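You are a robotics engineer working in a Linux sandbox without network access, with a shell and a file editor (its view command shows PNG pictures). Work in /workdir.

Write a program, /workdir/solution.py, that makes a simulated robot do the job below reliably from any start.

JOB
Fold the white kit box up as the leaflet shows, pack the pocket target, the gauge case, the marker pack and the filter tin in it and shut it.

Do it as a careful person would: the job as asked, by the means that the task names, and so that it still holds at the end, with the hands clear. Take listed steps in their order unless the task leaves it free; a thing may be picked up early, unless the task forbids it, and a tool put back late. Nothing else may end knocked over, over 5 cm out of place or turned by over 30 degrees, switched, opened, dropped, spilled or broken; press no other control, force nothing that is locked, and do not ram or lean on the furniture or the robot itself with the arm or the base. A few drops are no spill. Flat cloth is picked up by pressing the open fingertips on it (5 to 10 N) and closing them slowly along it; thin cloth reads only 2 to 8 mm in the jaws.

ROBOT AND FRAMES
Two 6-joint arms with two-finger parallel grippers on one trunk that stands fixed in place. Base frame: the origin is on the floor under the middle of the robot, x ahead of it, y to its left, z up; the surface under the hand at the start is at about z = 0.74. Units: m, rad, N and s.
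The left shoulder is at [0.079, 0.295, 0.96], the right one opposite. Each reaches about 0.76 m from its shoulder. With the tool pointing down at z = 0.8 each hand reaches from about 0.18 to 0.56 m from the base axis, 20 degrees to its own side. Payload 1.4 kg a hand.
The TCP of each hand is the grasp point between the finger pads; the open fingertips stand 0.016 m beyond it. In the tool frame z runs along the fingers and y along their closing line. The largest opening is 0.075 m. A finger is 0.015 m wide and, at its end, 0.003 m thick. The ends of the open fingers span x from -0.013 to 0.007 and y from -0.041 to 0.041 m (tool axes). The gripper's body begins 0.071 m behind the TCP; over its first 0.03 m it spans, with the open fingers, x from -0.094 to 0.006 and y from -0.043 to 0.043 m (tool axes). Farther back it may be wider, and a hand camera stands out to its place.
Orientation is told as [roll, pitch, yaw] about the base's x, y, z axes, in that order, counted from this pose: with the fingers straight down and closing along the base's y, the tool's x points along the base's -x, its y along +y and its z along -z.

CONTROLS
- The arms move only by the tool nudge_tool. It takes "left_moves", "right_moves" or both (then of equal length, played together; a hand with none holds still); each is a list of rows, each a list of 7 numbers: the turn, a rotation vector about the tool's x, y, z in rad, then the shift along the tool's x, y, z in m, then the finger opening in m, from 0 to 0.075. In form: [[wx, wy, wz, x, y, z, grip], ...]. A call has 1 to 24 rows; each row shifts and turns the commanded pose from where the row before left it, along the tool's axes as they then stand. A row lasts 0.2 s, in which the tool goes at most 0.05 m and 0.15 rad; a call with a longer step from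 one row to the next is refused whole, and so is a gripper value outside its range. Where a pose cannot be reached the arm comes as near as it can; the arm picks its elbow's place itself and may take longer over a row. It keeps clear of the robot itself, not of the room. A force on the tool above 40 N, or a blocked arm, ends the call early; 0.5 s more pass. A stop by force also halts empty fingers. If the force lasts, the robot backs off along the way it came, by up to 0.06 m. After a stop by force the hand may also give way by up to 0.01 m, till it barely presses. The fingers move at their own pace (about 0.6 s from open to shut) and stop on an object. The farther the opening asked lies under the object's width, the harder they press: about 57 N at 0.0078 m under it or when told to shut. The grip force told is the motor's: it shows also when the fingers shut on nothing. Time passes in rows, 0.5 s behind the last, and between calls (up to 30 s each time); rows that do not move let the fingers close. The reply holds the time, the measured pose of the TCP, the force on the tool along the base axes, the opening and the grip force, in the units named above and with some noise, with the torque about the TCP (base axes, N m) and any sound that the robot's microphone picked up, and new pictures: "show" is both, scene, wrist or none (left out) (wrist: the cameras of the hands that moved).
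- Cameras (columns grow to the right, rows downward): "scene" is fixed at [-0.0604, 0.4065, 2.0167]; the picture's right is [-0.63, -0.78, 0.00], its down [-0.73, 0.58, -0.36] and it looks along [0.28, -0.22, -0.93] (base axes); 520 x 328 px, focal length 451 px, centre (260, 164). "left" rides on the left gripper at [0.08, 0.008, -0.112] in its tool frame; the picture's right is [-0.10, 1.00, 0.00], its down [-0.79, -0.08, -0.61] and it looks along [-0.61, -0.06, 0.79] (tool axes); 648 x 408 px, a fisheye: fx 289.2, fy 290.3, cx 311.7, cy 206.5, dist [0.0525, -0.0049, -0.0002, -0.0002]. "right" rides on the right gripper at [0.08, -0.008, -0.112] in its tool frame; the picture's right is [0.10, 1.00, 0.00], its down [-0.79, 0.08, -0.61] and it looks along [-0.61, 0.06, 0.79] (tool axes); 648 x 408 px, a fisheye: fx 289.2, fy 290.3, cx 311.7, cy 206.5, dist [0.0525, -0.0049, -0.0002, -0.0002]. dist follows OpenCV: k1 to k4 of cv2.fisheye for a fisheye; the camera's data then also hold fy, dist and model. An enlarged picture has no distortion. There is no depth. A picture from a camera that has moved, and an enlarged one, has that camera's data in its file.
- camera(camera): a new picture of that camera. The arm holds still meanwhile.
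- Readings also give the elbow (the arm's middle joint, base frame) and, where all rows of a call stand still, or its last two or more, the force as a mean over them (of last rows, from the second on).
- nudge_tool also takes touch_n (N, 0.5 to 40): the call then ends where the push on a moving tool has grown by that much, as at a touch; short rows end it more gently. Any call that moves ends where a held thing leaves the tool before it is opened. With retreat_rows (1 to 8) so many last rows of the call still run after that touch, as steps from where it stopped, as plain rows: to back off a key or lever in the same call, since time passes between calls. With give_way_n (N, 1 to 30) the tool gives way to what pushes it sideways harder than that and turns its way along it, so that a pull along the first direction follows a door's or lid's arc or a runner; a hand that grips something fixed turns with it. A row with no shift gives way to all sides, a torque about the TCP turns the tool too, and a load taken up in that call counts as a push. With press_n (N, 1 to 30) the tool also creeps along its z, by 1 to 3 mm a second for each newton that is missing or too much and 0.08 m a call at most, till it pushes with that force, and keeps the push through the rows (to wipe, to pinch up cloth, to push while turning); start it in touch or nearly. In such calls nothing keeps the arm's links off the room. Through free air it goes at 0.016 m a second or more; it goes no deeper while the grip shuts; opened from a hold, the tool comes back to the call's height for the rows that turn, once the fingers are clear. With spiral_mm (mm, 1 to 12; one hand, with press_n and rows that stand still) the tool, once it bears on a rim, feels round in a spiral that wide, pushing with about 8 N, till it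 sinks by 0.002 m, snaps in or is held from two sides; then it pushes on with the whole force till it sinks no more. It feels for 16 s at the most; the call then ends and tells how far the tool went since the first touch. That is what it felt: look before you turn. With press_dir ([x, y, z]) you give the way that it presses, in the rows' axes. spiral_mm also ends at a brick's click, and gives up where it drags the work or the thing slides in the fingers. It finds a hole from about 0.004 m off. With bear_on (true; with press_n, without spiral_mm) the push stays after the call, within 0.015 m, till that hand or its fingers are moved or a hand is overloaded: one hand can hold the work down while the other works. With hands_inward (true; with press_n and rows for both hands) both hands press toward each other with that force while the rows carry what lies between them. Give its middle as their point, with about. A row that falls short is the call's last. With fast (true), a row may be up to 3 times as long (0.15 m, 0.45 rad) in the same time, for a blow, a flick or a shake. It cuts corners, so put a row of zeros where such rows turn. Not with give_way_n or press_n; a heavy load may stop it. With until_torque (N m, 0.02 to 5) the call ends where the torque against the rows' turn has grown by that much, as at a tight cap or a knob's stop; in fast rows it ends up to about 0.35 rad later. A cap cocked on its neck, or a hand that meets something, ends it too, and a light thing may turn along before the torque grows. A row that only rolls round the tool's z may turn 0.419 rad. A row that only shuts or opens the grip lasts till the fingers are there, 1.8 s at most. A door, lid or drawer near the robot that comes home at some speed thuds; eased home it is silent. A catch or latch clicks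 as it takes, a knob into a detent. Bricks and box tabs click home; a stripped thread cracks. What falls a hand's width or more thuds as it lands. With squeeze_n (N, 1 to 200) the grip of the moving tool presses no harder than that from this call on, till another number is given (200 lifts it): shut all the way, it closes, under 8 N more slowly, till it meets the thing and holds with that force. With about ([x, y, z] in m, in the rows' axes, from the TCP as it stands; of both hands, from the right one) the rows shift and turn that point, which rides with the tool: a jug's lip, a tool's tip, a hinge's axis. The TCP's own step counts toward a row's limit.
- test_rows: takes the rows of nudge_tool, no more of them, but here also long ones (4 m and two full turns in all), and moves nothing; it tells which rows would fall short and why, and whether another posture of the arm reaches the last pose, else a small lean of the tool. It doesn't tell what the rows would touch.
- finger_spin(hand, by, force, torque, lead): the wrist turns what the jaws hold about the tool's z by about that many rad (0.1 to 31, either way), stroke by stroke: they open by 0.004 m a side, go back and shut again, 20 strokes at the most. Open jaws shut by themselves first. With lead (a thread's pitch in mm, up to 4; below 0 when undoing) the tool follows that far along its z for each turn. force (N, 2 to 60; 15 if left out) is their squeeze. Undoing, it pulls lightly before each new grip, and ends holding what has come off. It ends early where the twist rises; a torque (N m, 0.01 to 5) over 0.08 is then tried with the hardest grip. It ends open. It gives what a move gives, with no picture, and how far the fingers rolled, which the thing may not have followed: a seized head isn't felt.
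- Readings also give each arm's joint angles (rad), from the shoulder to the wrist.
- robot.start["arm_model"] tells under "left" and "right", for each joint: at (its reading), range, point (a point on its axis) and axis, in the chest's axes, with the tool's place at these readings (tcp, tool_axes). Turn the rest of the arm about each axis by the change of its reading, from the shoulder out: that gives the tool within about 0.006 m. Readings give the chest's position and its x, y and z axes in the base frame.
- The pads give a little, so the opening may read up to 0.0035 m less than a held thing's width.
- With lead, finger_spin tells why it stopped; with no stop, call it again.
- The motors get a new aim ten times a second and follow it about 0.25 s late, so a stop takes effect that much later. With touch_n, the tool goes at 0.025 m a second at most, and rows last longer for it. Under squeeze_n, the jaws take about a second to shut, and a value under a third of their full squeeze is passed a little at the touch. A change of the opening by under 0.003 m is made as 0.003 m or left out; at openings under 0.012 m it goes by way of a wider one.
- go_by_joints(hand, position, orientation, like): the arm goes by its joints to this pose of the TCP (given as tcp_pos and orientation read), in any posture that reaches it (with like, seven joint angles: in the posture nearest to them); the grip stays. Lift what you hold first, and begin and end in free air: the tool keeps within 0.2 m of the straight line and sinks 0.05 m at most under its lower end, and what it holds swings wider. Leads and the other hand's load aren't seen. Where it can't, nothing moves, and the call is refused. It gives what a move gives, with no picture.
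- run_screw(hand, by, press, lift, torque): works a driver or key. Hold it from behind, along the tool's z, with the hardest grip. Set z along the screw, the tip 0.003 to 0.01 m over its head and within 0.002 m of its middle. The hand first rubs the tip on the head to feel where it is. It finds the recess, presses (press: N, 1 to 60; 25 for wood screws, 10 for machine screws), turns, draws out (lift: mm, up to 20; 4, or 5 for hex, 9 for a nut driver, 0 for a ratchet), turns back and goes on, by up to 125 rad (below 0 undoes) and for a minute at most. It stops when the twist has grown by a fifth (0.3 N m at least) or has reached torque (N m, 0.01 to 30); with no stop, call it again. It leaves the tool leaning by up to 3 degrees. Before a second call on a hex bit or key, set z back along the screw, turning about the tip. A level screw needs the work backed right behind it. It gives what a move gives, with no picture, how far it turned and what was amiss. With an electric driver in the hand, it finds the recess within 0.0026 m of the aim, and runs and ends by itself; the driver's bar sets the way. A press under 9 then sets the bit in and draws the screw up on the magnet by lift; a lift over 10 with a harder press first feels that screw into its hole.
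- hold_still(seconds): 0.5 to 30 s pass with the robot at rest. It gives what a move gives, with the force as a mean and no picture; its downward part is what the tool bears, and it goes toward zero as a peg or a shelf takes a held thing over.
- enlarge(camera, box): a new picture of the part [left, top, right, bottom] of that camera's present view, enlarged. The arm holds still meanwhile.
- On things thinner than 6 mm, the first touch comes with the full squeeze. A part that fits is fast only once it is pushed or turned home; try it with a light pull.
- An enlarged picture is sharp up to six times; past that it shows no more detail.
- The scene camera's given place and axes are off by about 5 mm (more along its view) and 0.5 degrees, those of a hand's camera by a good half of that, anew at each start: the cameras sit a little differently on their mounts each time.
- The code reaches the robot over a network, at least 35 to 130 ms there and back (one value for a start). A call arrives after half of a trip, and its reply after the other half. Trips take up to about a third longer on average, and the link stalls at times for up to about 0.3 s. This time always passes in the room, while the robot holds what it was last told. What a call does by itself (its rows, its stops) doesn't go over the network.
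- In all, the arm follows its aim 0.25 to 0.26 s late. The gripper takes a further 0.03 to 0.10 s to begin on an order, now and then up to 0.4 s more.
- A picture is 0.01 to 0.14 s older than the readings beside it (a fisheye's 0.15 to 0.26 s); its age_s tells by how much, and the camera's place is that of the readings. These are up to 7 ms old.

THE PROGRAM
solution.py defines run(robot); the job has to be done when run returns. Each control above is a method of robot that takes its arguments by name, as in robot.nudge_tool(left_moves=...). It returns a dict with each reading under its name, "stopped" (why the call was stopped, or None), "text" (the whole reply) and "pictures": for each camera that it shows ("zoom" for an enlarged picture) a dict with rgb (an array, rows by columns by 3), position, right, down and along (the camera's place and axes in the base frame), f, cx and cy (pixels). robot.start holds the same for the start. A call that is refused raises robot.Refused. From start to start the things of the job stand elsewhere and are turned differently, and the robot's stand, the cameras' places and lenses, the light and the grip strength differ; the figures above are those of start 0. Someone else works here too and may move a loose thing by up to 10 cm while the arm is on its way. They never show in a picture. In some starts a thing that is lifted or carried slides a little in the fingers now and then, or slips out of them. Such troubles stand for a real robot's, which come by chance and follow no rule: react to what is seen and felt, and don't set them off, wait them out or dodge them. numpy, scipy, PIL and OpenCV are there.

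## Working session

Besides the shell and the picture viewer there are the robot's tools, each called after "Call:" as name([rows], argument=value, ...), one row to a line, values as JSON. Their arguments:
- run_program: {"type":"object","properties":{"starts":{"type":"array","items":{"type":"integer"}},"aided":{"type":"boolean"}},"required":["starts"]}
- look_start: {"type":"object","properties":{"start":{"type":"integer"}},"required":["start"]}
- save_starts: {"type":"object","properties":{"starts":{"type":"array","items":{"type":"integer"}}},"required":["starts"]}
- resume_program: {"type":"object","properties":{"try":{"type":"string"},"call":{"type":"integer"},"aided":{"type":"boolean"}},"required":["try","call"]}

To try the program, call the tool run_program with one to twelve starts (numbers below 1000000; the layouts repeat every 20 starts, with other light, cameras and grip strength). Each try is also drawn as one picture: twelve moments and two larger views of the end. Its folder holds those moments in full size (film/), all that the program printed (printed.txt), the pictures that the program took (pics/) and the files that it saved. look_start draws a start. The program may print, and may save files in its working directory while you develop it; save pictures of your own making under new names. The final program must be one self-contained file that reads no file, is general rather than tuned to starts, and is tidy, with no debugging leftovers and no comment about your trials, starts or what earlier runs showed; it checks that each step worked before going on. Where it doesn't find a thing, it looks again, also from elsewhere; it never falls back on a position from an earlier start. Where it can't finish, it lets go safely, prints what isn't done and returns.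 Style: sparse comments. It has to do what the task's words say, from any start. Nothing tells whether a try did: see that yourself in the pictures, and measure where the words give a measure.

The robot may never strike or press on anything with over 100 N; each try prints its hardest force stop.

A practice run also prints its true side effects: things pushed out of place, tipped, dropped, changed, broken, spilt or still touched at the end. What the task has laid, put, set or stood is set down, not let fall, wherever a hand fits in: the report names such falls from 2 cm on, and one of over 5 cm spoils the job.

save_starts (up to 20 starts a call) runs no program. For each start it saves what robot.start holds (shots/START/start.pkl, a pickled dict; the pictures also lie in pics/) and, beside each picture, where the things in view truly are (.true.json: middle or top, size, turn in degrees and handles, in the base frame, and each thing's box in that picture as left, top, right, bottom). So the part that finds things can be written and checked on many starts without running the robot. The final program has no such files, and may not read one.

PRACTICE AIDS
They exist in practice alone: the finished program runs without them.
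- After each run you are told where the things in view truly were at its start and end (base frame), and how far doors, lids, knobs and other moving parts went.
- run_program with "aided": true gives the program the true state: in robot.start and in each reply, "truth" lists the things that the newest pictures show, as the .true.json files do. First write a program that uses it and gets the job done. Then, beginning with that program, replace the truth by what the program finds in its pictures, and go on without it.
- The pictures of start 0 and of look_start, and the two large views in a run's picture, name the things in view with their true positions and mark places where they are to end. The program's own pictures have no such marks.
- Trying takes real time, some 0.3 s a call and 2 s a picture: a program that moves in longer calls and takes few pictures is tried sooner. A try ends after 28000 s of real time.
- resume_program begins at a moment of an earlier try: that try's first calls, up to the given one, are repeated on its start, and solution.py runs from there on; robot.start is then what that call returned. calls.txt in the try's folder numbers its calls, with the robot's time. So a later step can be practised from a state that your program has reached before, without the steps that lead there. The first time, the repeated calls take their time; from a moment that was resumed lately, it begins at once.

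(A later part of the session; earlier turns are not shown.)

```bash
cd /workdir; cat src/b_see.py
```

```text
# ---------------------------------------------------------------- seeing

CELL = 0.005
CHECKER = 6.8
WOBBLE = (0.001, 0.003)  # how far a calibrated hand camera may be off, in m and rad
RANGES = {'side': range(0, 125, 3), 'fear': range(-60, 140, 4), 'bear': range(-60, 140, 4), 'wing': range(0, 125, 3),
          'flap': range(0, 125, 4), 'front': range(0, 91, 6), 'roll': range(0, 181, 9),
          'back': range(0, 91, 5), 'lid': range(0, 100, 5)}
GROUND = np.stack(np.meshgrid(np.arange(0.1, 0.85, CELL), np.arange(-0.55, 0.8, CELL), [TABLE], indexing='ij'), -1)[:, :, 0]


def camera_pose(picture):
    axes = np.array([picture['right'], picture['down'], picture['along']]).T
    return np.array(picture['position'], float), Rotation.from_matrix(axes).as_matrix()


def lattice(n):
    return np.mgrid[-n:n + 1, -n:n + 1, 0:1][..., 0].transpose(1, 2, 0)


def widen(mask, n):
    return cv2.dilate(mask.astype('u1'), np.ones((n, n))) > 0


def narrow(mask, n):
    return ~widen(~mask, n)


class View:
    """A picture and its camera's pose, sorted into mat, card and the dark hand."""

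    def __init__(self, picture, eye, axes):
        self.lens, self.eye, self.axes = {k: v for k, v in picture.items() if k != 'rgb'}, eye, axes
        self.rgb = cv2.GaussianBlur(picture['rgb'].astype('f4'), (0, 0), 0.8) + 2
        red, green, blue = self.rgb.transpose(2, 0, 1)
        self.red, self.white = red, np.percentile(red, 95)
        tint, cool = np.log(green / red), np.log(blue / green)
        teal = (tint > 0.18) & (np.abs(cool + 0.06) < 0.3) & (green > 0.25 * self.white)
        # Colours count from the mat's, which takes the camera's cast out.
        self.tint = tint - (np.median(tint[teal]) if teal.any() else 0.33)
        self.cool = cool - (np.median(cool[teal]) if teal.any() else -0.06)
        self.mat = (np.abs(self.tint) < 0.17) & (np.abs(self.cool) < 0.15) & (green > 0.2 * self.white)
        self.dark = widen(narrow((green < 0.36 * self.white) & ~self.mat, 11), 15)

    def colour(self, name):
        """From -1 to 1, how much each pixel looks like a good's colour, or like the target's black."""
        tint, cool = self.tint, self.cool
        if name == 'pocket target':
            neutral = (np.abs(tint + 0.36) < 0.25) & (np.abs(cool + 0.05) < 0.3)
            mean = cv2.GaussianBlur(self.red, (0, 0), 8)
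            return np.clip(5 * (1 - self.red / mean), -1, 1) * widen(narrow(neutral, 3), 5) * (mean > 0.2 * self.white)
        mask = {'gauge case': cool > 0.35, 'marker pack': (cool < -0.7) & (tint < -0.3),
                'filter tin': (cool < -0.28) & (tint > 0)}[name]
        filled = np.zeros(mask.shape, 'f4')
        for contour in cv2.findContours(narrow(mask, 2).astype('u1'), cv2.RETR_EXTERNAL, cv2.CHAIN_APPROX_SIMPLE)[0]:
            cv2.fillConvexPoly(filled, cv2.convexHull(contour), 1)
        return 2 * np.maximum(filled, mask & widen(filled, 5)) - 1

    def pixels(self, points):
        x, y, z = np.moveaxis((points - self.eye) @ self.axes, -1, 0)
        lens = self.lens
        if lens.get('model') != 'fisheye':
            z = np.maximum(z, 1e-3)
            return np.stack([lens['cx'] - 0.5 + lens['f'] * x / z, lens['cy'] - 0.5 + lens['f'] * y / z], -1)
        r = np.hypot(x, y) + 1e-12
        t = np.minimum(np.arctan2(r, z), 1.7)
        scale = t * np.polyval([*lens['dist'][::-1], 1], t * t) / r
        return np.stack([lens['cx'] + lens['f'] * x * scale, lens['cy'] + lens['fy'] * y * scale], -1)

    def within(self, uv):
        height, width = self.red.shape
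        return (uv > 3).all(-1) & (uv < [width - 4, height - 4]).all(-1)

    @staticmethod
    def sample(image, uv):
        if image.dtype == bool:
            return map_coordinates(image.view('u1'), [uv[..., 1], uv[..., 0]], order=0) > 0
        return map_coordinates(image, [uv[..., 1], uv[..., 0]], order=1, mode='nearest')

    def shows(self, mask, points):
        uv = self.pixels(points)
        return self.sample(mask, uv) & self.within(uv)

    def edges(self, box, panels, span):
        """For each edge point of these panels that should show: the point, its panel, its pixel's shift per
        shift of the point, and how strongly an edge shows at each half pixel across it (1 is clear)."""
        k = np.flatnonzero(np.isin(NAMES, panels)[OWNER])
        points, tangents, outward, normals = (part[k] for part in box.rim())
        sight = (self.eye - points) / np.linalg.norm(self.eye - points, axis=1)[:, None]
        facing = (sight * normals).sum(1)
        # A raised edge shows by its brown cut face, any other only where there is no more card behind it.
        brown = CUT[k] & ((sight * outward).sum(1) > 0.35) & (points[:, 2] > TABLE + 0.006)
        points = points + normals * (HALF * np.sign(facing) * ~brown)[:, None] + outward * (MM * ~CUT[k])[:, None]
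        uv = self.pixels(points)
        shown = self.within(uv) & ~self.sample(self.dark, uv) & ~box.cuts(self.eye, points, OWNER[k], 0.99)
        shown &= brown | (np.where(CUT[k], np.abs(facing), -facing) > 0.15) & ~box.cuts(self.eye, points + outward * 3 * MM, OWNER[k])
        points, tangents, outward, uv, brown = (part[shown] for part in (points, tangents, outward, uv, brown))
        slope = np.stack([self.pixels(points + d * 1e-5) - uv for d in np.eye(3)], -1) / 1e-5
        across = np.einsum('nij,nj->ni', slope, tangents)[:, ::-1] * [1, -1]
        across /= np.linalg.norm(across, axis=1)[:, None] + 1e-12
        across *= np.where((np.einsum('nij,nj->ni', slope, outward) * across).sum(1) < 0, -1, 1)[:, None]
        s = np.arange(-span - 3, span + 3.01, 0.5) - 0.37 * ~brown[:, None]
        line = uv[:, None] + s[..., None] * across[:, None]
        red, cool = self.sample(self.red, line), self.sample(self.cool, line)
        drop = (red[:, 4:-8] - red[:, 8:-4]) / (0.1 * self.white)
        faint = np.minimum(1, 0.25 / np.linalg.norm(points - self.eye, axis=1))[:, None]
        ridge = (np.minimum(cool[:, :-12], cool[:, 12:]) - cool[:, 6:-6]) / (0.04 * faint)
        strength = np.where(brown[:, None], ridge, drop) * ~self.sample(self.dark, line[:, 6:-6])
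        return points, OWNER[k][shown], np.einsum('ni,nij->nj', across, slope), strength


def peaks(strength, span):
    """Where along each row the edge lies, in pixels, and whether it is clear."""
    s = np.linspace(-span, span, strength.shape[1])
    i, j = np.arange(len(strength)), np.argmax(strength * np.exp(-0.5 * (s / span) ** 2), 1).clip(1, len(s) - 2)
    a, b, c = strength[i, j - 1], strength[i, j], strength[i, j + 1]
    return s[j] + 0.25 * np.clip((a - c) / np.minimum(a - 2 * b + c, -1e-6), -1, 1), (b > 1) & (a > 0) & (c > 0)


class Fit:
    """The card's pose, the named creases and the cameras' poses, drawn onto the edges in the views."""

    def __init__(self, views, box, spans, shift, creases, wobble, panels=NAMES):
        spread = np.r_[shift, shift, shift / 0.1, np.radians(list(creases.values())), np.tile(np.repeat(wobble, 3), len(views))]
        prior, x, first = np.diag(spread ** -2.0), np.zeros(len(spread)), 3 + len(creases)
        for span in spans:
            J, offset, clear = self.misses(views, box, creases, span, panels)
            dx, scale = np.zeros(len(x)), max(span / 5, 0.6)
            for _ in range(5):
                w = clear / (1 + ((offset - J @ dx) / scale) ** 2) ** (1 if span > 5 else 2) / scale ** 2 / 3
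                A = J.T @ (J * w[:, None]) + prior
                dx = np.linalg.solve(A, J.T @ (w * offset) - prior @ x)
            x += dx
            box = Box(box.pose + [*dx[:2], np.degrees(dx[2])],
                      {**box.angles, **{n: box[n] + np.degrees(d) for n, d in zip(creases, dx[3:])}})
            for view, d in zip(views, dx[first:].reshape(-1, 6)):
                view.eye, view.axes = view.eye + d[:3], matrix(d[3:]) @ view.axes
        self.box, self.covariance = box, np.linalg.inv(A)
        self.hit = clear & (np.abs(offset - J @ dx) < 1.2)
        self.share = self.hit.sum() / max(len(self.hit), 120)

    @staticmethod
    def misses(views, box, creases, span, panels):
        parts = []
        for i, view in enumerate(views):
            points, owner, g, strength = view.edges(box, panels, span)
            J = np.zeros((len(points), 3 + len(creases) + 6 * len(views)))
            J[:, :2], J[:, 2] = g[:, :2], np.cross(points - box.at(0, 0), g)[:, 2]
            for j, name in enumerate(creases, 3):
                c = box.crease(name, (0, 0))
                J[:, j] = np.cross(points - c.point, g) @ c.axis * MOVED_BY[name][owner]
            j = 3 + len(creases) + 6 * i
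            J[:, j:j + 6] = -np.c_[g, np.cross(points - view.eye, g)]
            parts.append((J, *peaks(strength, span)))
        return [np.concatenate(part) for part in zip(*parts)]


def locate(views, box, loose, reach, swing):
    """The box shifted and turned to where its firm panels best match the white patch on the mat."""
    mats = [view.shows(view.mat, GROUND).astype('f4') for view in views]
    near, best = np.linalg.norm(GROUND - box.at(0, 0), axis=-1) < reach, (-np.inf, None)
    for turn in range(-swing, swing + 1, 3):
        turned, score = box.moved(box.pose + [0, 0, turn]), 0
        swept = [turned] + [turned.bent(**dict.fromkeys(loose, deg)) for deg in (0, 50, 100) if loose]
        for view, mat in zip(views, mats):
            shape = turned.shadow(view.eye, firm(loose), CELL, 76)
            ring = widen(shape, 9) & ~np.any([other.shadow(view.eye, NAMES, CELL, 76) for other in swept], 0)
            score = score + cv2.filter2D(mat, -1, ring.astype('f4') - shape, borderType=cv2.BORDER_CONSTANT)
        i = np.unravel_index(np.where(near, score, -np.inf).argmax(), score.shape)
        if score[i] > best[0]:
            best = score[i], box.moved([*GROUND[i][:2], turned.pose[2]])
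    return best[1]


def support(views, box, panels, span):
    """How much the views speak for these panels lying as the box has them."""
    score = 0.0
    faces = np.concatenate([t + FACES[name] @ R[:, :2].T for name, (R, t) in box.frames.items() if name in panels])
    for view in views:
        offset, clear = peaks(view.edges(box, panels, span)[3], span)
        score += (clear * np.exp(-2 * (offset / span) ** 2) - 0.35).sum() - view.shows(view.mat, faces).sum()
    return score


def scan(views, box, creases, panels):
    """The box with these creases, one or two, at the angles that the views speak for most."""
    ranges = [RANGES[name.rstrip('LR')] for name in creases]
    boxes = (box.bent(**dict(zip(creases, angles))) for angles in product(*ranges))
    possible = (box for box in boxes if box['front'] < 70 or box['roll'] > 150)  # only its tabs hold the front wall up
    return max(possible, key=lambda box: support(views, box, panels, 3 * len(creases)), default=box)


def measure(views, box, groups, reach, turn):
    """Fit the box to the views, knowing nothing of the creases in these groups."""
    views, groups = list(map(copy, views)), [group.split() for group in groups]
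    loose = [name.replace('roll', 'top') for group in groups for name in group]
    box = Fit(views, locate(views, box, loose, reach, turn), (14, 8, 4), 0.01, {}, WOBBLE, firm(loose)).box
    creases = {name: 2 for name in NAMES[1:] if abs(box[name]) > 3}
    for group in groups:
        known = firm(loose)
        for name in group:
            creases[name.replace('roll', 'inner')] = 8
            loose.remove(name.replace('roll', 'top'))
        box = scan(views, box, group, [name for name in firm(loose) if name not in known])
    creases.pop('top', None)
    return Fit(views, box, (6, 4, 3, 2), 0.003, creases, WOBBLE)


def firm(loose):
    return [name for name in NAMES if not any(hangs_on(name, crease) for crease in loose)]


# name: (length, width and height, its place in the box); a lane stays free for a finger to hold the base down
GOODS = {'pocket target': ((58, 44, 16), (-42, 38)), 'gauge case': ((62, 42, 20), (40, 38)),
         'marker pack': ((44, 44, 18), (-47, -26)), 'filter tin': ((45, 45, 19), (48, -26))}


class Good:
    """One of the goods, lying flat with the middle of its underside at `foot`."""

    def __init__(self, name, foot, yaw):
        self.name, self.foot, self.yaw, self.R = name, foot, yaw, about(UP, yaw)
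        self.size = np.array(GOODS[name][0]) * MM
        ring = np.c_[cos(np.arange(0, 360, 5)), sin(np.arange(0, 360, 5)), np.zeros(72)]
        if name != 'filter tin':
            ring /= np.abs(ring).max(1)[:, None]
        self.outline = foot + (ring * self.size / 2) @ self.R.T

    def gap(self, points):
        distance = np.linalg.norm(points[:, None, :2] - self.outline[:, :2], axis=-1).min(1)
        return np.where(inside(self.outline[:, :2], points), -distance, distance).min()

    def stencil(self, eye, n):
        """How it should look from the eye on a 1 mm grid at the height of its top: 1 on its colour, -1 beside it."""
        top = self.foot + UP * self.size[2]
        if self.name == 'pocket target':
            xy = (lattice(n) @ self.R)[..., :2] / CHECKER
            black = (np.abs(xy) < (3.5, 2.5)).all(-1) & (np.round(xy).sum(-1) % 2 == 0)
            return (2 * black - 1) * (np.abs(xy) < (4, 3)).all(-1)
        seen = eye + (self.outline - eye) * (eye[2] - top[2]) / (eye[2] - self.foot[2])
        cells = (np.r_[self.outline, seen] - top)[:, 1::-1] / MM + n
        shape = cv2.fillConvexPoly(np.zeros((2 * n + 1,) * 2, 'u1'), cv2.convexHull((cells * 16).astype('i4')), 1, shift=4) > 0
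        return 2 * shape - widen(shape, 13).astype(int)


def find_good(view, name):
    """The good where its stencil best matches its colour, or None."""
    colour, n, best, plane = view.colour(name), 52, (0.5, None), GROUND + UP * 0.02
    if name == 'pocket target':
        mask = widen(colour > 0.8, 5) & widen(colour < -0.8, 5) & ~view.dark
        hidden = view.dark
    else:
        mask = colour > 0
        hidden = view.dark & ~widen(mask, 5)
    cover = cv2.blur((view.shows(mask, plane) & (np.linalg.norm(plane - view.eye, axis=-1) < 0.45)).astype('f4'), (9, 9))
    for _ in range(3):
        i = np.unravel_index(cover.argmax(), cover.shape)
        if cover[i] < 0.2 or best[1]:
            break
        cover[np.linalg.norm(GROUND - GROUND[i], axis=-1) < 0.05] = 0
        for floor in (0.003, 0.021):
            height = GOODS[name][0][2] * MM
            middle = view.eye + (plane[i] - view.eye) * (view.eye[2] - TABLE - floor - height) / (view.eye[2] - plane[i][2])
            grid = middle + lattice(70) * MM
            image = view.sample(colour, view.pixels(grid)) * view.shows(~hidden, grid)
            for yaw in range(0, 1 if name == 'filter tin' else 180, 3):
                stencil = Good(name, middle - UP * height, yaw).stencil(view.eye, n)
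                match = cv2.matchTemplate(image.astype('f4'), stencil.astype('f4'), cv2.TM_CCORR) / np.abs(stencil).sum()
                j = np.unravel_index(match.argmax(), match.shape)
                if match[j] - 2 * floor > best[0]:
                    best = match[j] - 2 * floor, Good(name, grid[j[0] + n, j[1] + n] - UP * height, yaw)
    return best


def find_face_down(view, box):
    """The pocket target with its plain side up: an oblong that is brighter than its surroundings all round."""
    grid = np.r_[view.eye[:2], TABLE + 0.018] + lattice(110) * 2 * MM
    uv, best = view.pixels(grid), (0.5, None)
    light = np.log(view.sample(view.rgb[..., 2], uv)).astype('f4')
    white = narrow(view.shows(~view.dark, grid), 21) & (np.abs(view.sample(view.tint, uv) + 0.36) < 0.25)
    weight = white * np.where(np.abs(box.local(grid)).max(-1) < 70, 4.5, 2)  # on card it stands out less
    for yaw in range(0, 180, 4):
        x, y, _ = np.moveaxis(2 * lattice(22) @ about(UP, yaw), -1, 0)
        steps = []
        for (out, along), half in product(((x - 29, y / 22), (-x - 29, y / 22), (y - 22, x / 29), (-y - 22, x / 29)),
                                          (-0.45, 0.45)):
            inner, outer = ((np.abs(out - d) < 1.6) & (np.abs(along - half) < 0.42) for d in (-2.6, 2.6))
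            steps.append(cv2.filter2D(light, -1, inner / inner.sum() - outer / outer.sum()))
        score = np.min(steps, 0) * weight
        i = np.unravel_index(score.argmax(), score.shape)
        if score[i] > best[0]:
            best = score[i], Good('pocket target', grid[i] - UP * 0.016, yaw)
    return best
```

```bash
cd /workdir; cat src/c_arm.py
```

```text
# ---------------------------------------------------------------- the arms

JOINTS = [0, 1, 3, 4, 5, 6]
TIP = np.array([0, 0, 0.0143])
OPEN = 0.075
STAND_FRONT = 0.184
STIFFNESS = np.array([80.0, 80, 80, 10, 10, 10])
LINK_MASS = np.array([1.4, 1.0, 0.45, 0.4, 0.65])
USUAL_LOAD = np.array([7.5, 4.5, 0.6, 0])
NO_PUSH = np.zeros(6)
# Spread of an arm's errors: joint zeros, sag, backlash, camera shift and turn, stand tilt and shift.
ERROR_SPREAD = np.r_[[0.05] * 6, 0.004, 0.006, 0.012, 0.02, 0.003, [0.003] * 3, [0.006] * 3,
                     0.012, 0.012, 0.015, 0.015, 0.008]


def wrench(force, torque=(0, 0, 0)):
    return np.r_[force, torque]


def read_pose(reply, hand):
    R = Rotation.from_euler('xyz', reply[hand + '_orientation']).as_matrix() @ DOWN
    return np.array(reply[hand + '_tcp_pos'], float), R


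class Chain:
    """An arm's nominal kinematics."""

    def __init__(self, start, hand):
        model = start['arm_model'][hand]
        C, origin = np.array(start['chest axes'], float).T, np.array(start['chest position'], float)
        self.zero = np.array(model['at'])[JOINTS]
        self.low, self.high = np.array(model['range'])[JOINTS].T
        self.points = np.array(model['point'])[JOINTS] @ C.T + origin
        self.axes = np.array([unit(a) for a in np.array(model['axis'])[JOINTS] @ C.T])
        self.p = C @ np.array(model['tcp']) + origin
        self.R = Rotation.from_matrix(C @ np.array(model['tool_axes']).T).as_matrix()
        self.generators = [(skew(a), skew(a) @ skew(a)) for a in self.axes]

    def forward(self, q):
        """The TCP's pose, and a point and the direction of each joint's axis."""
        R, t, points, axes = np.eye(3), np.zeros(3), [], []
        for point, axis, (K, KK), d in zip(self.points, self.axes, self.generators, q - self.zero):
            points.append(R @ point + t)
            axes.append(R @ axis)
            Q = np.eye(3) + np.sin(d) * K + (1 - np.cos(d)) * KK
            t, R = t + R @ (point - Q @ point), R @ Q
        return R @ self.p + t, R @ self.R, np.array(points), np.array(axes)

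    def inverse(self, p, R, q, beyond=0.0):
        for _ in range(40):
            at, axes_now, points, axes = self.forward(q)
            miss = np.r_[p - at, 0.2 * rotvec(R @ axes_now.T)]
            if miss @ miss < 1e-9:
                break
            J = np.vstack([np.cross(axes, at - points).T, 0.2 * axes.T])
            d = J.T @ np.linalg.solve(J @ J.T + 1e-4 * np.eye(6), miss)
            q = np.clip(q + d * min(1, 0.4 / np.abs(d).max()), self.low - beyond, self.high + beyond)
        return q, norm(miss)


class Arm:
    """One soft arm: its readings, its command, and a model of where its fingertips truly are."""

    def __init__(self, start, name):
        self.name, self.chain = name, Chain(start, name)
        self.base = self.chain.points[0]
        self.errors, self.droop = np.zeros(len(ERROR_SPREAD)), 0.0
        self.q, self.backlash = np.array(start[name + '_joint angles'])[JOINTS], 0.0
        self.read(start)
        self.rebase()
        self.command, self.grip, self.adrift = read_pose(start, name), self.opening, False
        (p, R), (eye, axes) = self.command, camera_pose(start['pictures'][name])
        self.mount = R.T @ (eye - p), R.T @ axes

    def read(self, reply):
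        if self.name + '_tcp_pos' in reply:
            guess = np.array(reply[self.name + '_joint angles'])[JOINTS]
            q = self.chain.inverse(*read_pose(reply, self.name), guess)[0]
            self.backlash = float(np.clip(self.backlash + (q[0] - self.q[0]) / 0.01, -1, 1))
            self.q, self.opening = q, reply[self.name + '_opening']
            self.squeeze = reply[self.name + '_grasp_force']

    def rebase(self):
        self.goal, self.asked, self.lead, self.push = self.q, self.q, np.zeros(6), NO_PUSH

    def load(self, q):
        """Gravity's torque on the second to fifth joint."""
        p, R, points, axes = self.chain.forward(q)
        centres = np.vstack([(points[1:5] + points[2:6]) / 2, p + R @ [-0.044, 0, -0.1]])
        moments = np.cumsum((centres * LINK_MASS[:, None])[::-1], 0)[::-1]
        moments -= np.cumsum(LINK_MASS[::-1])[::-1, None] * points[1:]
        return -9.81 * (axes[1:5, 0] * moments[:4, 1] - axes[1:5, 1] * moments[:4, 0])

    def state(self, q=None):
        return (self.q, self.load(self.q), self.backlash) if q is None else (q, self.load(q), 0.0)

    def joint_errors(self, state, errors):
        _, load, backlash = state
        return errors[:6] + np.r_[errors[10] * backlash, errors[6:10] * (load - USUAL_LOAD), 0]

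    def true_pose(self, state, errors):
        p, R = self.chain.forward(state[0] + self.joint_errors(state, errors))[:2]
        K = skew([errors[17], errors[18], 0])
        Q = np.eye(3) + K + K @ K / 2
        return self.base + Q @ (p - self.base) + errors[19:22], Q @ R

    def camera(self, state, errors):
        p, R = self.true_pose(state, errors)
        return p + R @ (self.mount[0] + errors[11:14]), R @ matrix(errors[14:17]) @ self.mount[1]

    def tip(self):
        """Where the middle of the fingertips is."""
        p, R = self.true_pose(self.state(), self.errors)
        return p + R @ TIP - UP * self.droop, R

    def aim(self):
        """Where it was last sent."""
        p, R = self.true_pose(self.state(self.goal), self.errors)
        return p + R @ TIP - UP * self.droop, R

    def solve(self, tip, R, q):
        """Joint readings near q at which the fingertips truly have this pose, and how far that falls short."""
        Q = matrix([-self.errors[17], -self.errors[18], 0])
        p = self.base + Q @ (tip + UP * self.droop - R @ TIP - self.base - self.errors[19:22])
        offset = self.joint_errors(self.state(q), self.errors)
        true, miss = self.chain.inverse(p, Q @ R, q + offset, beyond=0.3)
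        q = true - self.joint_errors(self.state(true - offset), self.errors)
        over = np.maximum(0, np.maximum(self.chain.low + 0.03 - q, q - self.chain.high + 0.03)).sum()
        return q, miss + 0.2 * (over + max(0, 0.42 - q[2]))

    def posture(self, tip, R):
        bearing = np.radians(self.bearing(tip))
        roll = np.radians(wrap(np.degrees(np.arctan2(-R[1, 0] - R[0, 1], R[1, 1] - R[0, 0]) - bearing)))
        roll = np.clip(roll if self.name == 'left' else -roll, -2, 2)
        return self.solve(tip, R, np.array([bearing * self.chain.axes[0, 2], 0.6, 1.7, 0.7, 1.57, roll]))

    def bearing(self, p):
        return np.degrees(np.arctan2(p[1] - self.base[1], p[0] - self.base[0]))

    def reaches(self, pose):
        """Whether the arm gets there, and its command stays clear of the robot's stand."""
        q, miss = self.posture(*pose[:2])
        p, R = self.chain.forward(q + self.give(q, np.r_[pose[3], NO_PUSH] if len(pose) > 3 else NO_PUSH))[:2]
        body, camera = p + R @ TIP - R[:, 2] * 0.1, p + R @ self.mount[0]
        return (miss < 0.0005 and (body[0] - 0.043 * abs(R[0, 1]) > STAND_FRONT or body[2] > 0.95)
                and (camera[0] > STAND_FRONT + 0.01 or camera[2] > 0.878))

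    def outward(self, p):
        return unit((p - self.base) * [1, 1, 0])

    def facing(self, p, lean=0.0, spin=0.0, sway=0.0):
        """Tool axes at p, leaning back toward this arm's own stand."""
        return (about(UP, self.bearing(p)) @ about([0, 1, 0], -lean) @ about([1, 0, 0], sway)
                @ about(UP, spin) @ DOWN)

    def upright(self, p, lean=0.0, spin=0.0):
        """The steepest such tool that reaches p with room to spare."""
        spare = p + 0.03 * (self.outward(p) + UP)
        for lean in np.arange(lean, 56, 5.0):
            if self.reaches((spare, self.facing(p, lean, spin))):
                return self.facing(p, lean, spin)
        raise Fault(f'the {self.name} hand cannot reach {np.round(p, 3)}')

    def plan(self, waypoints, step=0.02, turn=0.1, grip=None, rest=0):
        """Rows (joints, grip, push) along straight lines through waypoints (tip, axes[, grip[, push]])."""
        (p0, R0), g0, F0 = self.aim(), self.grip if grip is None else grip, self.push
        q, rows = self.goal, []
        for p, R, *more in waypoints:
            g, F = more[0] if more else g0, np.r_[more[1], NO_PUSH][:6] if len(more) > 1 else NO_PUSH
            w = rotvec(R @ R0.T)
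            n = int(max(norm(p - p0) / step, norm(w) / turn, norm((F - F0)[:3]) / 5) - 1e-6) + 1
            for f in np.arange(1, n + 1) / n:
                q, miss = self.solve(p0 + f * (p - p0), matrix(f * w) @ R0, q)
                if miss > 0.002:
                    raise Fault(f'the {self.name} hand cannot reach {np.round(p, 3)}')
                rows.append((q, g0 + f * (g - g0), F0 + f * (F - F0)))
            p0, R0, g0, F0 = p, R, g, F
        return rows + rows[-1:] * rest

    def friction(self, q):
        """How far each joint trails its command."""
        load = np.abs(self.load(q))
        return np.array([0.0039, 0.0031 + 0.00138 * load[0], 0.0031 + 0.00125 * load[1], 0.0105, 0.009, 0.0075])

    def give(self, q, push):
        """How far the joints yield to a push of the fingertips."""
        p, R, points, axes = self.chain.forward(q)
        give = (np.cross(axes, p + R @ TIP - points) @ push[:3] + axes @ push[3:6]) / STIFFNESS
        return give * min(1, 0.1 / max(norm(give @ np.cross(axes, p - points)), 1e-9))

    def orders(self, rows):
        """What to ask of the joints so that they keep to the rows despite their friction and give."""
        orders, before, lead = [], self.goal, self.lead
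        for q, grip, push in rows:
            lead, before = np.clip(lead + (q - before) / 0.0007, -1, 1), q
            asked = np.clip(q + lead * self.friction(q) + self.give(q, push),
                            self.chain.low + 0.005, self.chain.high - 0.005)
            orders.append((asked, q, lead, push, grip))
        return orders

    def moves(self, orders):
        """The rows of nudge_tool for these orders, and the commanded pose that they end in."""
        (p0, R0), moves = self.command, []
        for asked, *_, grip in orders:
            p, R = self.chain.forward(asked)[:2]
            w, d = rotvec(R0.T @ R), R0.T @ (p - p0)
            k = min(1, 0.148 / max(norm(w), 1e-9), 0.049 / max(norm(d), 1e-9))
            p0, R0 = p0 + R0 @ d * k, R0 @ matrix(w * k)
            moves.append([float(v) for v in (*w * k, *d * k, np.clip(grip, 0, OPEN))])
        return moves, (p0, R0)


def calibrate(arm, shots, pose, fixed):
    """Fit an arm's errors, and unless fixed the blank's pose, to camera poses seen on the flat blank."""
    def misses(x):
        at = pose if fixed else x[-3:]
        R, origin = about(UP, at[2]), np.r_[at[:2], TABLE]
        out = [x[:-3], (x[-3:] - pose) * fixed]
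        for state, eye, axes, weight in shots:
            p, Q = arm.camera(state, x[:-3] * ERROR_SPREAD)
            out.append(weight @ np.r_[R.T @ (p - origin) - eye, rotvec(R.T @ Q @ axes.T)])
        return np.concatenate(out)

    scale = np.r_[np.ones(len(ERROR_SPREAD)), 0.02, 0.02, 3]
    x = least_squares(misses, np.r_[arm.errors / ERROR_SPREAD, pose], x_scale=scale,
                      loss='soft_l1', f_scale=2, max_nfev=15).x
    arm.errors = x[:-3] * ERROR_SPREAD
    return x[-3:]


class Motion:
    """Moves the fingertips along planned lines."""

    def __init__(self, robot):
        self.robot, self.reply, self.heard = robot, robot.start, ''
        self.left, self.right = self.arms = Arm(robot.start, 'left'), Arm(robot.start, 'right')

    def call(self, control, **arguments):
        try:
            self.reply = getattr(self.robot, control)(**arguments)
        except self.robot.Refused as refusal:
            raise Fault(str(refusal))
        self.heard += str(self.reply.get('heard') or '')
        for arm in self.arms:
            arm.read(self.reply)
        return self.reply

    def play(self, plans, loose=False, show=None, **options):
        """Run planned rows; with loose, go on where the fingers lose their hold."""
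        n, i = max(map(len, plans.values())), 0
        orders = {arm: arm.orders(rows + rows[-1:] * (n - len(rows))) for arm, rows in plans.items()}
        while i < n:
            for arm in self.arms:
                if arm not in orders and arm.adrift and arm.push.any():  # a stop drops the other hand's push
                    orders[arm] = [(arm.asked, arm.goal, arm.lead, arm.push, arm.grip)] * n
            sent = {arm: arm.moves(orders[arm][i:i + 24]) for arm in orders}
            pictures = {'show': show} if show and i + 24 >= n else {}
            reply = self.call('nudge_tool', **{arm.name + '_moves': sent[arm][0] for arm in sent},
                              **options, **pictures)
            trouble = reply['stopped'] or next((t for t in reply['text'].split('\n') if 'out of reach' in t), None)
            for arm in sent:
                arm.command = sent[arm][1]
                arm.asked, arm.goal, arm.lead, arm.push, arm.grip = orders[arm][i:i + 24][-1]
            for arm in self.arms:
                if reply['stopped'] or trouble and arm in plans:
                    arm.command, arm.adrift = read_pose(reply, arm.name), True
                if trouble and arm in plans:
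                    arm.rebase()
            if not trouble:
                i += 24
            elif loose and 'left the tool' in trouble:
                row = re.search(r'row (\d+)', trouble)
                i += max(1, int(row[1]) - 1) if row else 24
            else:
                raise Fault(trouble)

    def line(self, arm, waypoints, step=0.02, turn=0.1, grip=None, rest=0, **options):
        self.play({arm: arm.plan(waypoints, step, turn, grip, rest)}, **options)

    def swing(self, arm, tip, R, grip=None, rest=0, **options):
        """Go by the joints through free air. Rows only add up, so work starts from an absolute command."""
        if arm.adrift or 'show' not in options:
            p, Q = arm.command
            self.call('go_by_joints', hand=arm.name, position=p.tolist(),
                      orientation=Rotation.from_matrix(Q @ DOWN).as_euler('xyz').tolist())
            arm.adrift = False
        q0, (q1, miss) = arm.goal, arm.posture(tip, R)
        if miss > 0.002:
            raise Fault(f'the {arm.name} hand cannot reach {np.round(tip, 3)}')
        path = [arm.chain.forward(q0 + f * (q1 - q0)) for f in np.linspace(0, 1, 9)]
        n = 1 + int(8 * max(max(norm(a[0] - b[0]) / 0.04, norm(rotvec(a[1] @ b[1].T)) / 0.135)
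                            for a, b in zip(path, path[1:])))
        rows = [(q0 + f * (q1 - q0), arm.grip if grip is None else grip, NO_PUSH) for f in np.arange(1, n + 1) / n]
        self.play({arm: rows + rows[-1:] * rest}, **options)

    def set_grip(self, arm, grip, rest=2, **options):
        self.line(arm, [(*arm.aim(), grip, arm.push)], grip=grip, rest=rest, **options)

    def rise(self, arm, height=0.11):
        """Ease off and draw back along the fingers."""
        p, R = arm.tip()[0], arm.aim()[1]
        if arm.push.any():
            self.line(arm, [(p, R, arm.grip, UP * min(0, arm.push[2]) / 2)], loose=True)
        top = p + UP * 0.012 - R[:, 2] / max(0.5, -R[2, 2]) * max(0, TABLE + height - p[2])
        ways = [(top - d * arm.outward(p), R) for d in (0, 0.03, -0.03, 0.06, 0.1)]
        self.line(arm, [(p + UP * 0.012, R), next(filter(arm.reaches, ways), ways[0])], step=0.03, loose=True)

    def press(self, arm, p, R, force):
        """Stand the shut fingertips on a point and keep pressing."""
        self.swing(arm, p + UP * 0.09, R, grip=0)
        p = p + UP * 0.006 * norm(R[:2, 2])
        self.line(arm, [(p + UP * 0.004, R), (p, R, 0, -UP * 3), (p, R, 0, -UP * force)], step=0.015)

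    def wait(self, seconds):
        self.call('hold_still', seconds=seconds)
```

```bash
cd /workdir; cat src/d_fold.py
```

```text
# ---------------------------------------------------------------- single folds

class Folder(Motion):
    """The left hand's ways of bending a crease. Card springs back by nearly half, so they overbend."""

    def __init__(self, robot):
        super().__init__(robot)
        self.box, self.room, self.setbacks = Box([0.4, 0.2, 180]), None, 0

    def room_at(self, points):
        """How far the mat is free round these points; below zero, how far they lie over something."""
        return map_coordinates(self.room, (points[:, :2] - GROUND[0, 0, :2]).T / CELL, order=1, mode='nearest')

    def fits(self, pose):
        """Whether the hand reaches a pose with its body clear of things that rise as steeply as the leaflet."""
        corners = pose[0] + np.array(list(product((-0.094, 0.006), (-0.043, 0.043), [-0.085]))) @ pose[1].T
        return (self.room_at(corners) + (corners[:, 2] - TABLE) * 0.57).min() > 0.01 and self.left.reaches(pose)

    def lever_poses(self, box, name, edge, side):
        c, first = box.crease(name, edge), max(0.0, box[name])
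        inset = min(0.02, 0.068 - c.width)
        pivot = c.point - c.out * inset + UP * HALF
        depth = (c.edge(first) - pivot) @ c.way(90 - np.degrees(2 * HALF / (c.width + inset)))

        def pose(deg, gap=0.0, down=0.0, inward=0.0, above=0.0):
            span = c.edge(deg) - pivot
            tilt = np.degrees(np.arctan2(span @ UP, span @ c.out) - np.arcsin(depth / norm(span)))
            width = np.sqrt(span @ span - depth ** 2)
            middle = pivot + c.way(tilt) * (width + max(0, gap)) / 2 + UP * above
            force = -UP * down - c.out * inward
            torque = (np.cross(pivot - middle, force) * min(1, 0.8 + (deg - first) / 15)
                      + c.axis * 0.3 * min(1, (deg - first) / 19))
            return middle, tool(-c.way(tilt + 90), side), np.clip(width + gap, 0, OPEN), wrench(force, torque)

        return pose, first, most(lambda deg: self.left.reaches(pose(deg + 6)), 18, 48)

    def lever(self, name, edge, side):
        """Stand one fingertip inside a crease, clamp the other on the flat panel's edge and tip the hand over."""
        arm, (pose, first, last) = self.left, self.lever_poses(self.box, name, edge, side)
        down = max(19, np.interp(norm((pose(first)[0] - arm.base)[:2]), (0.25, 0.35), (21, 25)) - 3 * self.setbacks)
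        arm.droop = 0.0
        self.swing(arm, *pose(first, above=0.07)[:2], grip=pose(first, 0.006)[2])
        self.line(arm, [pose(first, 0.006, above=0.004)], rest=1, squeeze_n=19)
        self.line(arm, [pose(first, 0.006, 2)] * 2 + [pose(first, 0.006, 12, 1), pose(first, 0.006, down, 6)], rest=1)
        arm.droop = np.clip(arm.tip()[0][2] - TABLE - 0.0015, 0, 0.005)  # the table was met sooner than expected
        p, R, _, push = pose(first, 0, down, 6)
        self.line(arm, [(p, R, 0, push)], grip=0, rest=4)
        self.line(arm, [pose(deg, -1, down, 6) for deg in np.linspace(first, last, 7)[1:]], turn=0.14, loose=True)
        (p, R), grip = arm.tip(), arm.opening + 0.01
        self.line(arm, [(p, R, arm.grip, arm.push * 0.55)], loose=True)
        p = p + R[:, 1] * np.sign(R[2, 1]) * 0.005
        self.line(arm, [(p, R, grip, -UP * 8), (p, R, grip, -UP * 2)], grip=grip, squeeze_n=200, loose=True)
        self.line(arm, [(p - R[:, 2] * 0.02 + UP * 0.01, R), (p + UP * 0.07, tool(-UP, side))], step=0.03)

    def take(self, name, edge, side, depth=0.014):
        """Close the fingers over a half-raised panel, rising with it; gives the pinch's distance from the crease."""
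        arm, c, first = self.left, self.box.crease(name, edge), min(80, self.box[name])

        def pose(deg, hand, gap, down=3.0, out=0.0, above=0.0):
            start = min(depth, ((c.edge(first) - c.point) @ UP - 0.0035 * cos(hand)) / sin(hand))
            bite = start + (depth - start) * min(1, (deg - first) / 30)
            width = (bite * sin(hand - deg) + 0.003) / cos(hand - deg)
            grip = np.clip(width + gap, 0.012, OPEN) * (width + gap > 0.007)  # narrow openings are not kept to
            p = c.edge(deg) - c.way(hand) * (bite - above) + c.out * out - c.way(hand - 90) * min(OPEN, width + max(0, gap)) / 2
            torque = c.axis * 0.3 * min(1, (deg - first) / max(20, first))
            return p, tool(-c.way(hand), side), grip, wrench(-UP * down, torque)

        held = 90 - most(lambda lean: all(self.fits(pose(first, 88 - lean, 0.02, 5, 0.008, above)) for above in (0, 0.05)),
                         0, np.clip(55 - first, 0, 25))
        p, R, grip, _ = pose(first, held, 0.02, 0, 0.008, 0.05)
        self.swing(arm, p, R, grip=grip)
        self.line(arm, [pose(first, held, 0.02, 0, 0.008, 0.002)], rest=1, squeeze_n=200)
        self.line(arm, [pose(first, held, 0.01, 2, 0.003), pose(first, held, 0.004), pose(first, held, 0),
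                        pose(first, held, -0.003), pose(first + 3, held, -0.006)], rest=2, loose=True)
        self.line(arm, [pose(deg, held, -0.007) for deg in np.linspace(first + 3, held, 9)[1:]]
                  + [pose(deg, deg, -0.004) for deg in np.linspace(held, 90, 4)[1:]], rest=2, loose=True)
        if arm.squeeze < 35:
            self.set_grip(arm, 0, rest=3, loose=True)
        if not 0.001 < arm.opening < 0.005:
            self.let_go(arm)
            return None
        off = arm.tip()[0] - c.point
        self.box = self.box.moved(self.box.pose + c.out * (off @ c.out))
        return max(off @ UP, c.width - 0.017)

    def let_go(self, arm, grip=0.05):
        p, R = arm.aim()
        self.line(arm, [(p, R, grip)], grip=grip, rest=1, loose=True)
        self.line(arm, [(p + UP * 0.05, R)])

    def carry(self, path, torque=np.zeros(3)):
        """Take the pinched card through poses (x, y, yaw, lift)."""
        arm, box = self.left, self.box
        p, R = arm.aim()
        p, R, torque = (p - box.at(0, 0)) @ box.R, box.R.T @ R, torque @ box.R
        a, waypoints = np.r_[box.pose, 0.0], []
        for b in np.array(path):
            b[2] = a[2] + wrap(b[2] - a[2])
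            for f in np.linspace(0, 1, int(abs(b[2] - a[2]) / 4) + 2)[1:]:
                x, y, yaw, lift = a + f * (b - a)
                Q = about(UP, yaw)
                waypoints.append((np.r_[x, y, TABLE + lift] + Q @ p, Q @ R, 0, wrench(UP * 0, Q @ torque)))
            a = b
        self.line(arm, waypoints, turn=0.11, rest=2)
        p, *more = waypoints[-1]
        self.line(arm, [(p + (p - arm.tip()[0]) * [1, 1, 0], *more)], rest=1)
        self.line(arm, [(arm.tip()[0] * [1, 1, 0] + p * UP, *more)])
        self.box = box.moved(a[:3])

    def overfold(self, name, edge, side, r, last):
        """Turn the pinched panel over by the wrist."""
        arm, c = self.left, self.box.crease(name, edge)

        def pose(deg, torque=0.3):
            return c.point + c.way(deg) * r, tool(-c.way(deg), side), 0, wrench(-UP * 3, c.axis * torque)

        last = most(lambda deg: arm.reaches(pose(deg + 6)), 90, last)
        self.line(arm, [pose(deg) for deg in np.linspace(90, last, 7)[1:]], step=0.006, rest=3)
        self.line(arm, [pose(deg, 0.3 * (deg - 80) / (last - 80)) for deg in np.linspace(last, 90, 5)[1:]], turn=0.13)
        self.let_go(arm)

    def flatten(self, name, edge, side, r, weight, seconds=0, last=152):
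        """Turn the pinched panel over, then roll onto the outer fingertip and press it down."""
        arm, c = self.left, self.box.crease(name, edge)

        def pose(deg, hand, newtons=0.0, torque=0.0, gap=-0.01):
            width = (c.width - r) * sin(deg - hand) + 0.003 * cos(deg - hand)
            finger = -c.way(hand + 90) * width / 2
            force = newtons * (c.way(deg + 90) - c.way(deg) * np.interp(deg, (115, 135, 150), (0.75, 0.6, 0.4)))
            return (c.point + r * c.way(deg) - HALF * c.way(deg + 90) - finger, tool(-c.way(hand), side),
                    max(0, width + gap), wrench(force, c.axis * torque + np.cross(finger, force)))

        turn = most(lambda deg: arm.reaches(pose(deg + 5, deg + 5)), 100, 138)
        self.line(arm, [pose(90 + f * (turn - 90), 90 + f * (turn - 90), 8 * f, 0.3 * (1 - f))
                        for f in np.linspace(0, 1, 7)[1:]], step=0.007, turn=0.14, rest=1)
        for part in np.split(np.linspace(0, 1, 9)[1:], 2):
            self.line(arm, [pose(turn + (last - turn) * min(1, f * 1.4), turn + (100 - turn) * f ** 1.5,
                                 9 + (weight - 9) * f * f, 0, -0.003 + 0.012 * f) for f in part],
                      step=0.005, rest=2, loose=True)
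        if seconds:
            self.wait(seconds)
        self.line(arm, [pose(last - 10, 95, 8, 0, 0.01), pose(120, 95, 3, 0, 0.02), pose(95, 95, 0, 0, 0.03)],
                  step=0.008, loose=True)
        p, R = arm.aim()
        self.line(arm, [(p + UP * 0.04, R)])

    def crush(self, name, edge, side, last):
        """Set the shut fingertips on a standing panel's edge, draw it over and press it down."""
        arm, c, first, R = self.left, self.box.crease(name, edge), self.box[name], tool(-UP, side)

        def pose(deg, down, above=0.0, share=1.0):
            p = (c.point + c.width * c.way(deg) + UP * (HALF * abs(cos(deg)) + above)
                 + c.out * MM * np.clip((deg - 90) / 60, 0, 1))
            torque = min(0.3, 0.005 * (deg - first)) * share
            inward = np.clip((torque + down * c.width * cos(deg)) / (c.width * sin(deg)), 0, 0.6 * down)
            return p, R, 0, -UP * down - c.out * inward

        self.swing(arm, *pose(first, 0, 0.04)[:2], grip=0)
        self.line(arm, [pose(first, 0, 0.004)], rest=1)
        self.line(arm, [pose(first, 2), pose(first + 3, 5)], rest=1)
        self.line(arm, [pose(deg, np.interp(deg, (90, 120, 140), (6, 8, 12)))
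                        for deg in np.linspace(first + 3, 140, 9)[1:]], step=0.005, rest=2)
        for down in (20, 26, 30, 30, 30):
            deg = 180 - np.degrees(np.arcsin(np.clip(((arm.tip()[0] - c.point) @ UP - 0.0013) / c.width, 0, 1)))
            if deg > last:
                break
            self.line(arm, [pose(deg + 1, down)], step=0.005, rest=10)
        self.line(arm, [pose(deg, 12), pose(140, 7, 0, 0.7), pose(120, 5, 0, 0.4), pose(100, 3, 0, 0.1),
                        pose(92, 0, 0, 0)], step=0.006)
        self.line(arm, [(arm.aim()[0] + UP * 0.04, R)])

    def swing_ear(self, name, last, seconds, depth=0.014):
        """Take an ear by its faces and swing it about its upright crease."""
        arm, box = self.left, self.box
        side, end = 1 if name[-1] == 'R' else -1, -1 if name[0] == 'f' else 1
        corner, first, wall = box.at(side * 91.5, end * 83.2, 1.5), box[name], box['side' + name[-1]]

        def turned(leaning, deg):
            return about(box.way(0, -side), leaning - 90) @ about(UP, side * end * deg)

        def pose(deg, leaning, grip=0.0, torque=0.0, above=0.001):
            Q, R = turned(leaning, deg), turned(stand, max(deg, least)) @ tool(-UP, box.way(0, -side * end))
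            top = corner + Q @ (box.way(0, end) * 0.039 + UP * 0.0456)
            p = top + (R[:, 2] - Q @ UP / cos(leaning - stand)) * depth / 2 - R[:, 2] * above
            return p, R, grip, wrench(UP * 0, UP * side * end * torque)

        for least, stand in [(a, b) for a in (-90, -15, 0, 15, 30) for b in np.linspace(min(wall, 90), 90, 4)]:
            if arm.reaches(pose(first, wall, above=0.06)) and arm.reaches(pose(first, wall)):
                break
        grip = 0.045 if first < 60 else 0.025
        self.swing(arm, *pose(first, wall, above=0.06)[:2], grip=grip)
        self.line(arm, [pose(first, wall, grip, above=0)], rest=1)
        held = max(first, least) + 5
        self.line(arm, [pose(first, wall, 0.025, above=0), pose(held + 10, wall, 0.02, above=0),
                        pose(held + 3, (wall + stand) / 2, 0.008, above=0), pose(held, stand)],
                  step=0.008, rest=2, loose=True)
        self.line(arm, [pose(deg, stand, 0, 0.08 * np.sign(last - held)) for deg in np.linspace(held, last, 16)[1:]],
                  turn=0.14, rest=3)
        self.wait(seconds)
        self.line(arm, [pose(deg, stand) for deg in np.linspace(last, 88, 6)[1:]], turn=0.14)
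        self.let_go(arm, 0.03)

    def raise_front(self, X, r):
        """Pull the front wall up by the pinched inner wall."""
        box = self.box

        def pose(front, total, inward, down, torque):
            p, R = box.bent(front=front, top=(total - front) / 2, inner=(total - front) / 2).on('inner', X, -139 - r / MM)
            return p, tool(R[:, 1], box.way(1, 0)), 0, wrench(box.way(0, inward, -down), box.way(-torque, 0))

        for stage in ((0, 100, 5, 2, 0.35), (15, 115, 7, 2, 0.35), (35, 132, 7, 2, 0.3), (60, 145, 6, 2, 0.1)):
            self.line(self.left, [pose(*stage)], step=0.006)
        self.line(self.left, [pose(88, 146, 6, 2, 0)], step=0.006, rest=8)
        self.line(self.left, [pose(70, 125, 3, 1, 0), pose(50, 95, 0, 0, 0)], step=0.008)
        self.let_go(self.left)

    def roll_in(self, X=55):
        """Push the inner wall over and down with one fingertip, then clamp the double wall."""
        arm, box = self.left, self.box
        front, roll = box['front'], box['roll']

        def pose(front, total, tilt, grip, inward, down, gap=0.0):
            top = np.interp(total, (50, 130, 180), (0, 15, 90))
            p, _ = box.bent(front=front, top=top, inner=total - top).on('inner', X, -179.5, -3.5 - gap)
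            finger, force = box.way(0, cos(tilt), sin(tilt)) * grip / 2, box.way(0, inward, -down)
            return (p - finger, tool(box.way(0, sin(tilt), -cos(tilt)), box.way(1, 0)), grip,
                    wrench(force, np.cross(finger, force)))

        def behind(front, tilt, grip, inward):
            p, _ = box.bent(front=front).on('front', X, -124, -2.5)
            R = tool(box.way(0, sin(tilt), -cos(tilt)), box.way(1, 0))
            return p + box.way(0, cos(tilt), sin(tilt)) * grip / 2, R, grip, box.way(0, inward)

        if front > 70:
            self.swing(arm, box.at(X, -83.2, 100), tool(-UP, box.way(1, 0)), grip=0.05)
        elif roll > 85:  # the inner wall would come down on the ears, so the other finger raises the front wall first
            p, R, grip, _ = behind(front - 15, 30, 0.064, 0)
            self.swing(arm, p - R[:, 2] * 0.06, R, grip=grip)
            self.line(arm, [(p, R), behind(70, 25, grip, 3), behind(90, 22, grip, 6), behind(90, 22, 0.044, 6)],
                      step=0.008, rest=2, loose=True)
            front, roll = 90, min(roll, 115)
        else:
            p, R, grip, _ = pose(front, roll, 20, 0.05, 0, 0, 10)
            self.swing(arm, p + UP * 0.04, R, grip=grip)
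            self.line(arm, [(p, R)], rest=1)
        stages = ((front + 8, roll + 8, 20, 0.05, 2, 1), (70, roll + 12, 20, 0.05, 3, 3), (86, roll + 22, 20, 0.05, 3, 6),
                  (88, 90, 15, 0.048, 2, 9), (88, 110, 10, 0.046, 0, 11), (88, 130, 5, 0.045, -3, 11),
                  (88, 145, 0, 0.04, -5, 9))
        for f, total, *rest in stages[7 if box['front'] > 70 else 4 if roll > 85 else 0:]:
            front, roll = max(front, f), max(roll, total)
            self.line(arm, [pose(front, min(roll, 145), *rest)], step=0.006, rest=1, loose=True)
            if box.local(arm.tip()[0])[1] < box.local(arm.aim()[0])[1] - 20:
                raise Fault('the finger has slipped off the inner wall')
        for grip, Z, down in ((0.03, 26, 8), (0.022, 25, 6), (0.014, 24, 6), (0, 23, 6)):
            self.line(arm, [(box.at(X, -83.2, Z), tool(-UP, box.way(1, 0)), grip, -UP * down)],
                      step=0.003, rest=3, loose=True)

    def seat_tabs(self, X=58):
        """With the fingers round the double wall, lean the hand on its top till the tabs click."""
        arm, box = self.left, self.box

        def pose(lean, down, grip, Z=17):
            return (box.at(X, -83.2, Z), tool(box.way(sin(lean), 0, -cos(lean)), box.way(1, 0)), grip,
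                    wrench(-UP * down, np.cross(box.way(-0.13, 0), -UP * down)))

        self.line(arm, [pose(0, 0, 0.01), pose(21, 0, 0.01)], step=0.004, grip=0.01, rest=2, loose=True)
        again = ((8, 0.006), (8, 0.0095), (27, 0.0095), (32, 0.0095), (32, 0.013))
        for down, grip in ((15, 0.01), (25, 0.01), (30, 0.01), (30, 0.0135)) + again * 3:
            self.line(arm, [pose(22, down, grip)], step=0.004, grip=grip, rest=2, loose=True)
            if self.heard.count('click') > 1:
                break
        self.line(arm, [pose(22, 30, 0.014)] * 3 + [pose(22, 0, 0.014), pose(10, 0, 0.03), pose(0, 0, 0.04),
                                                    pose(0, 0, 0.04, 80)], grip=0.014, loose=True)

    def lift_lid(self, last=96):
        """Pinch the lid's flap and swing lid and back wall up about the back crease."""
        arm, box = self.left, self.box

        def pose(back, flap, grip=0.0, torque=0.0, pull=0.0, above=0.0):
            p, R = box.bent(back=back, lid=0, flap=flap).on('flap', 0, 321.7 + above)
            force = box.way(0, -sin(back), cos(back)) * torque / 0.21 + box.way(0, cos(back), sin(back)) * pull
            return p, about(R[:, 2], 32) @ tool(-R[:, 1], box.way(-1, 0)), grip, force

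        first, flap = box['back'], np.clip(box['flap'], 45, 80)
        self.swing(arm, *pose(first, flap, above=55)[:2], grip=0.035)
        self.line(arm, [pose(first, flap, 0.035), pose(first, flap + 5, 0.012)], rest=1)
        self.line(arm, [pose(first, flap + 5)], grip=0, rest=3)
        self.line(arm, [pose(deg, 80 - 55 * deg / last, 0, 0.2, 4) for deg in np.linspace(first, last, 13)], rest=1)
        self.wait(8)
        self.line(arm, [pose(deg, 80 - 55 * deg / last) for deg in np.linspace(last, last * 0.55, 4)[1:]], rest=1)
        p, R = arm.aim()
        self.line(arm, [(p, R, 0.05)], grip=0.05, rest=1)
        self.line(arm, [(p - R[:, 2] * 0.04, R)])
        self.box = box.bent(back=45, flap=50)
```

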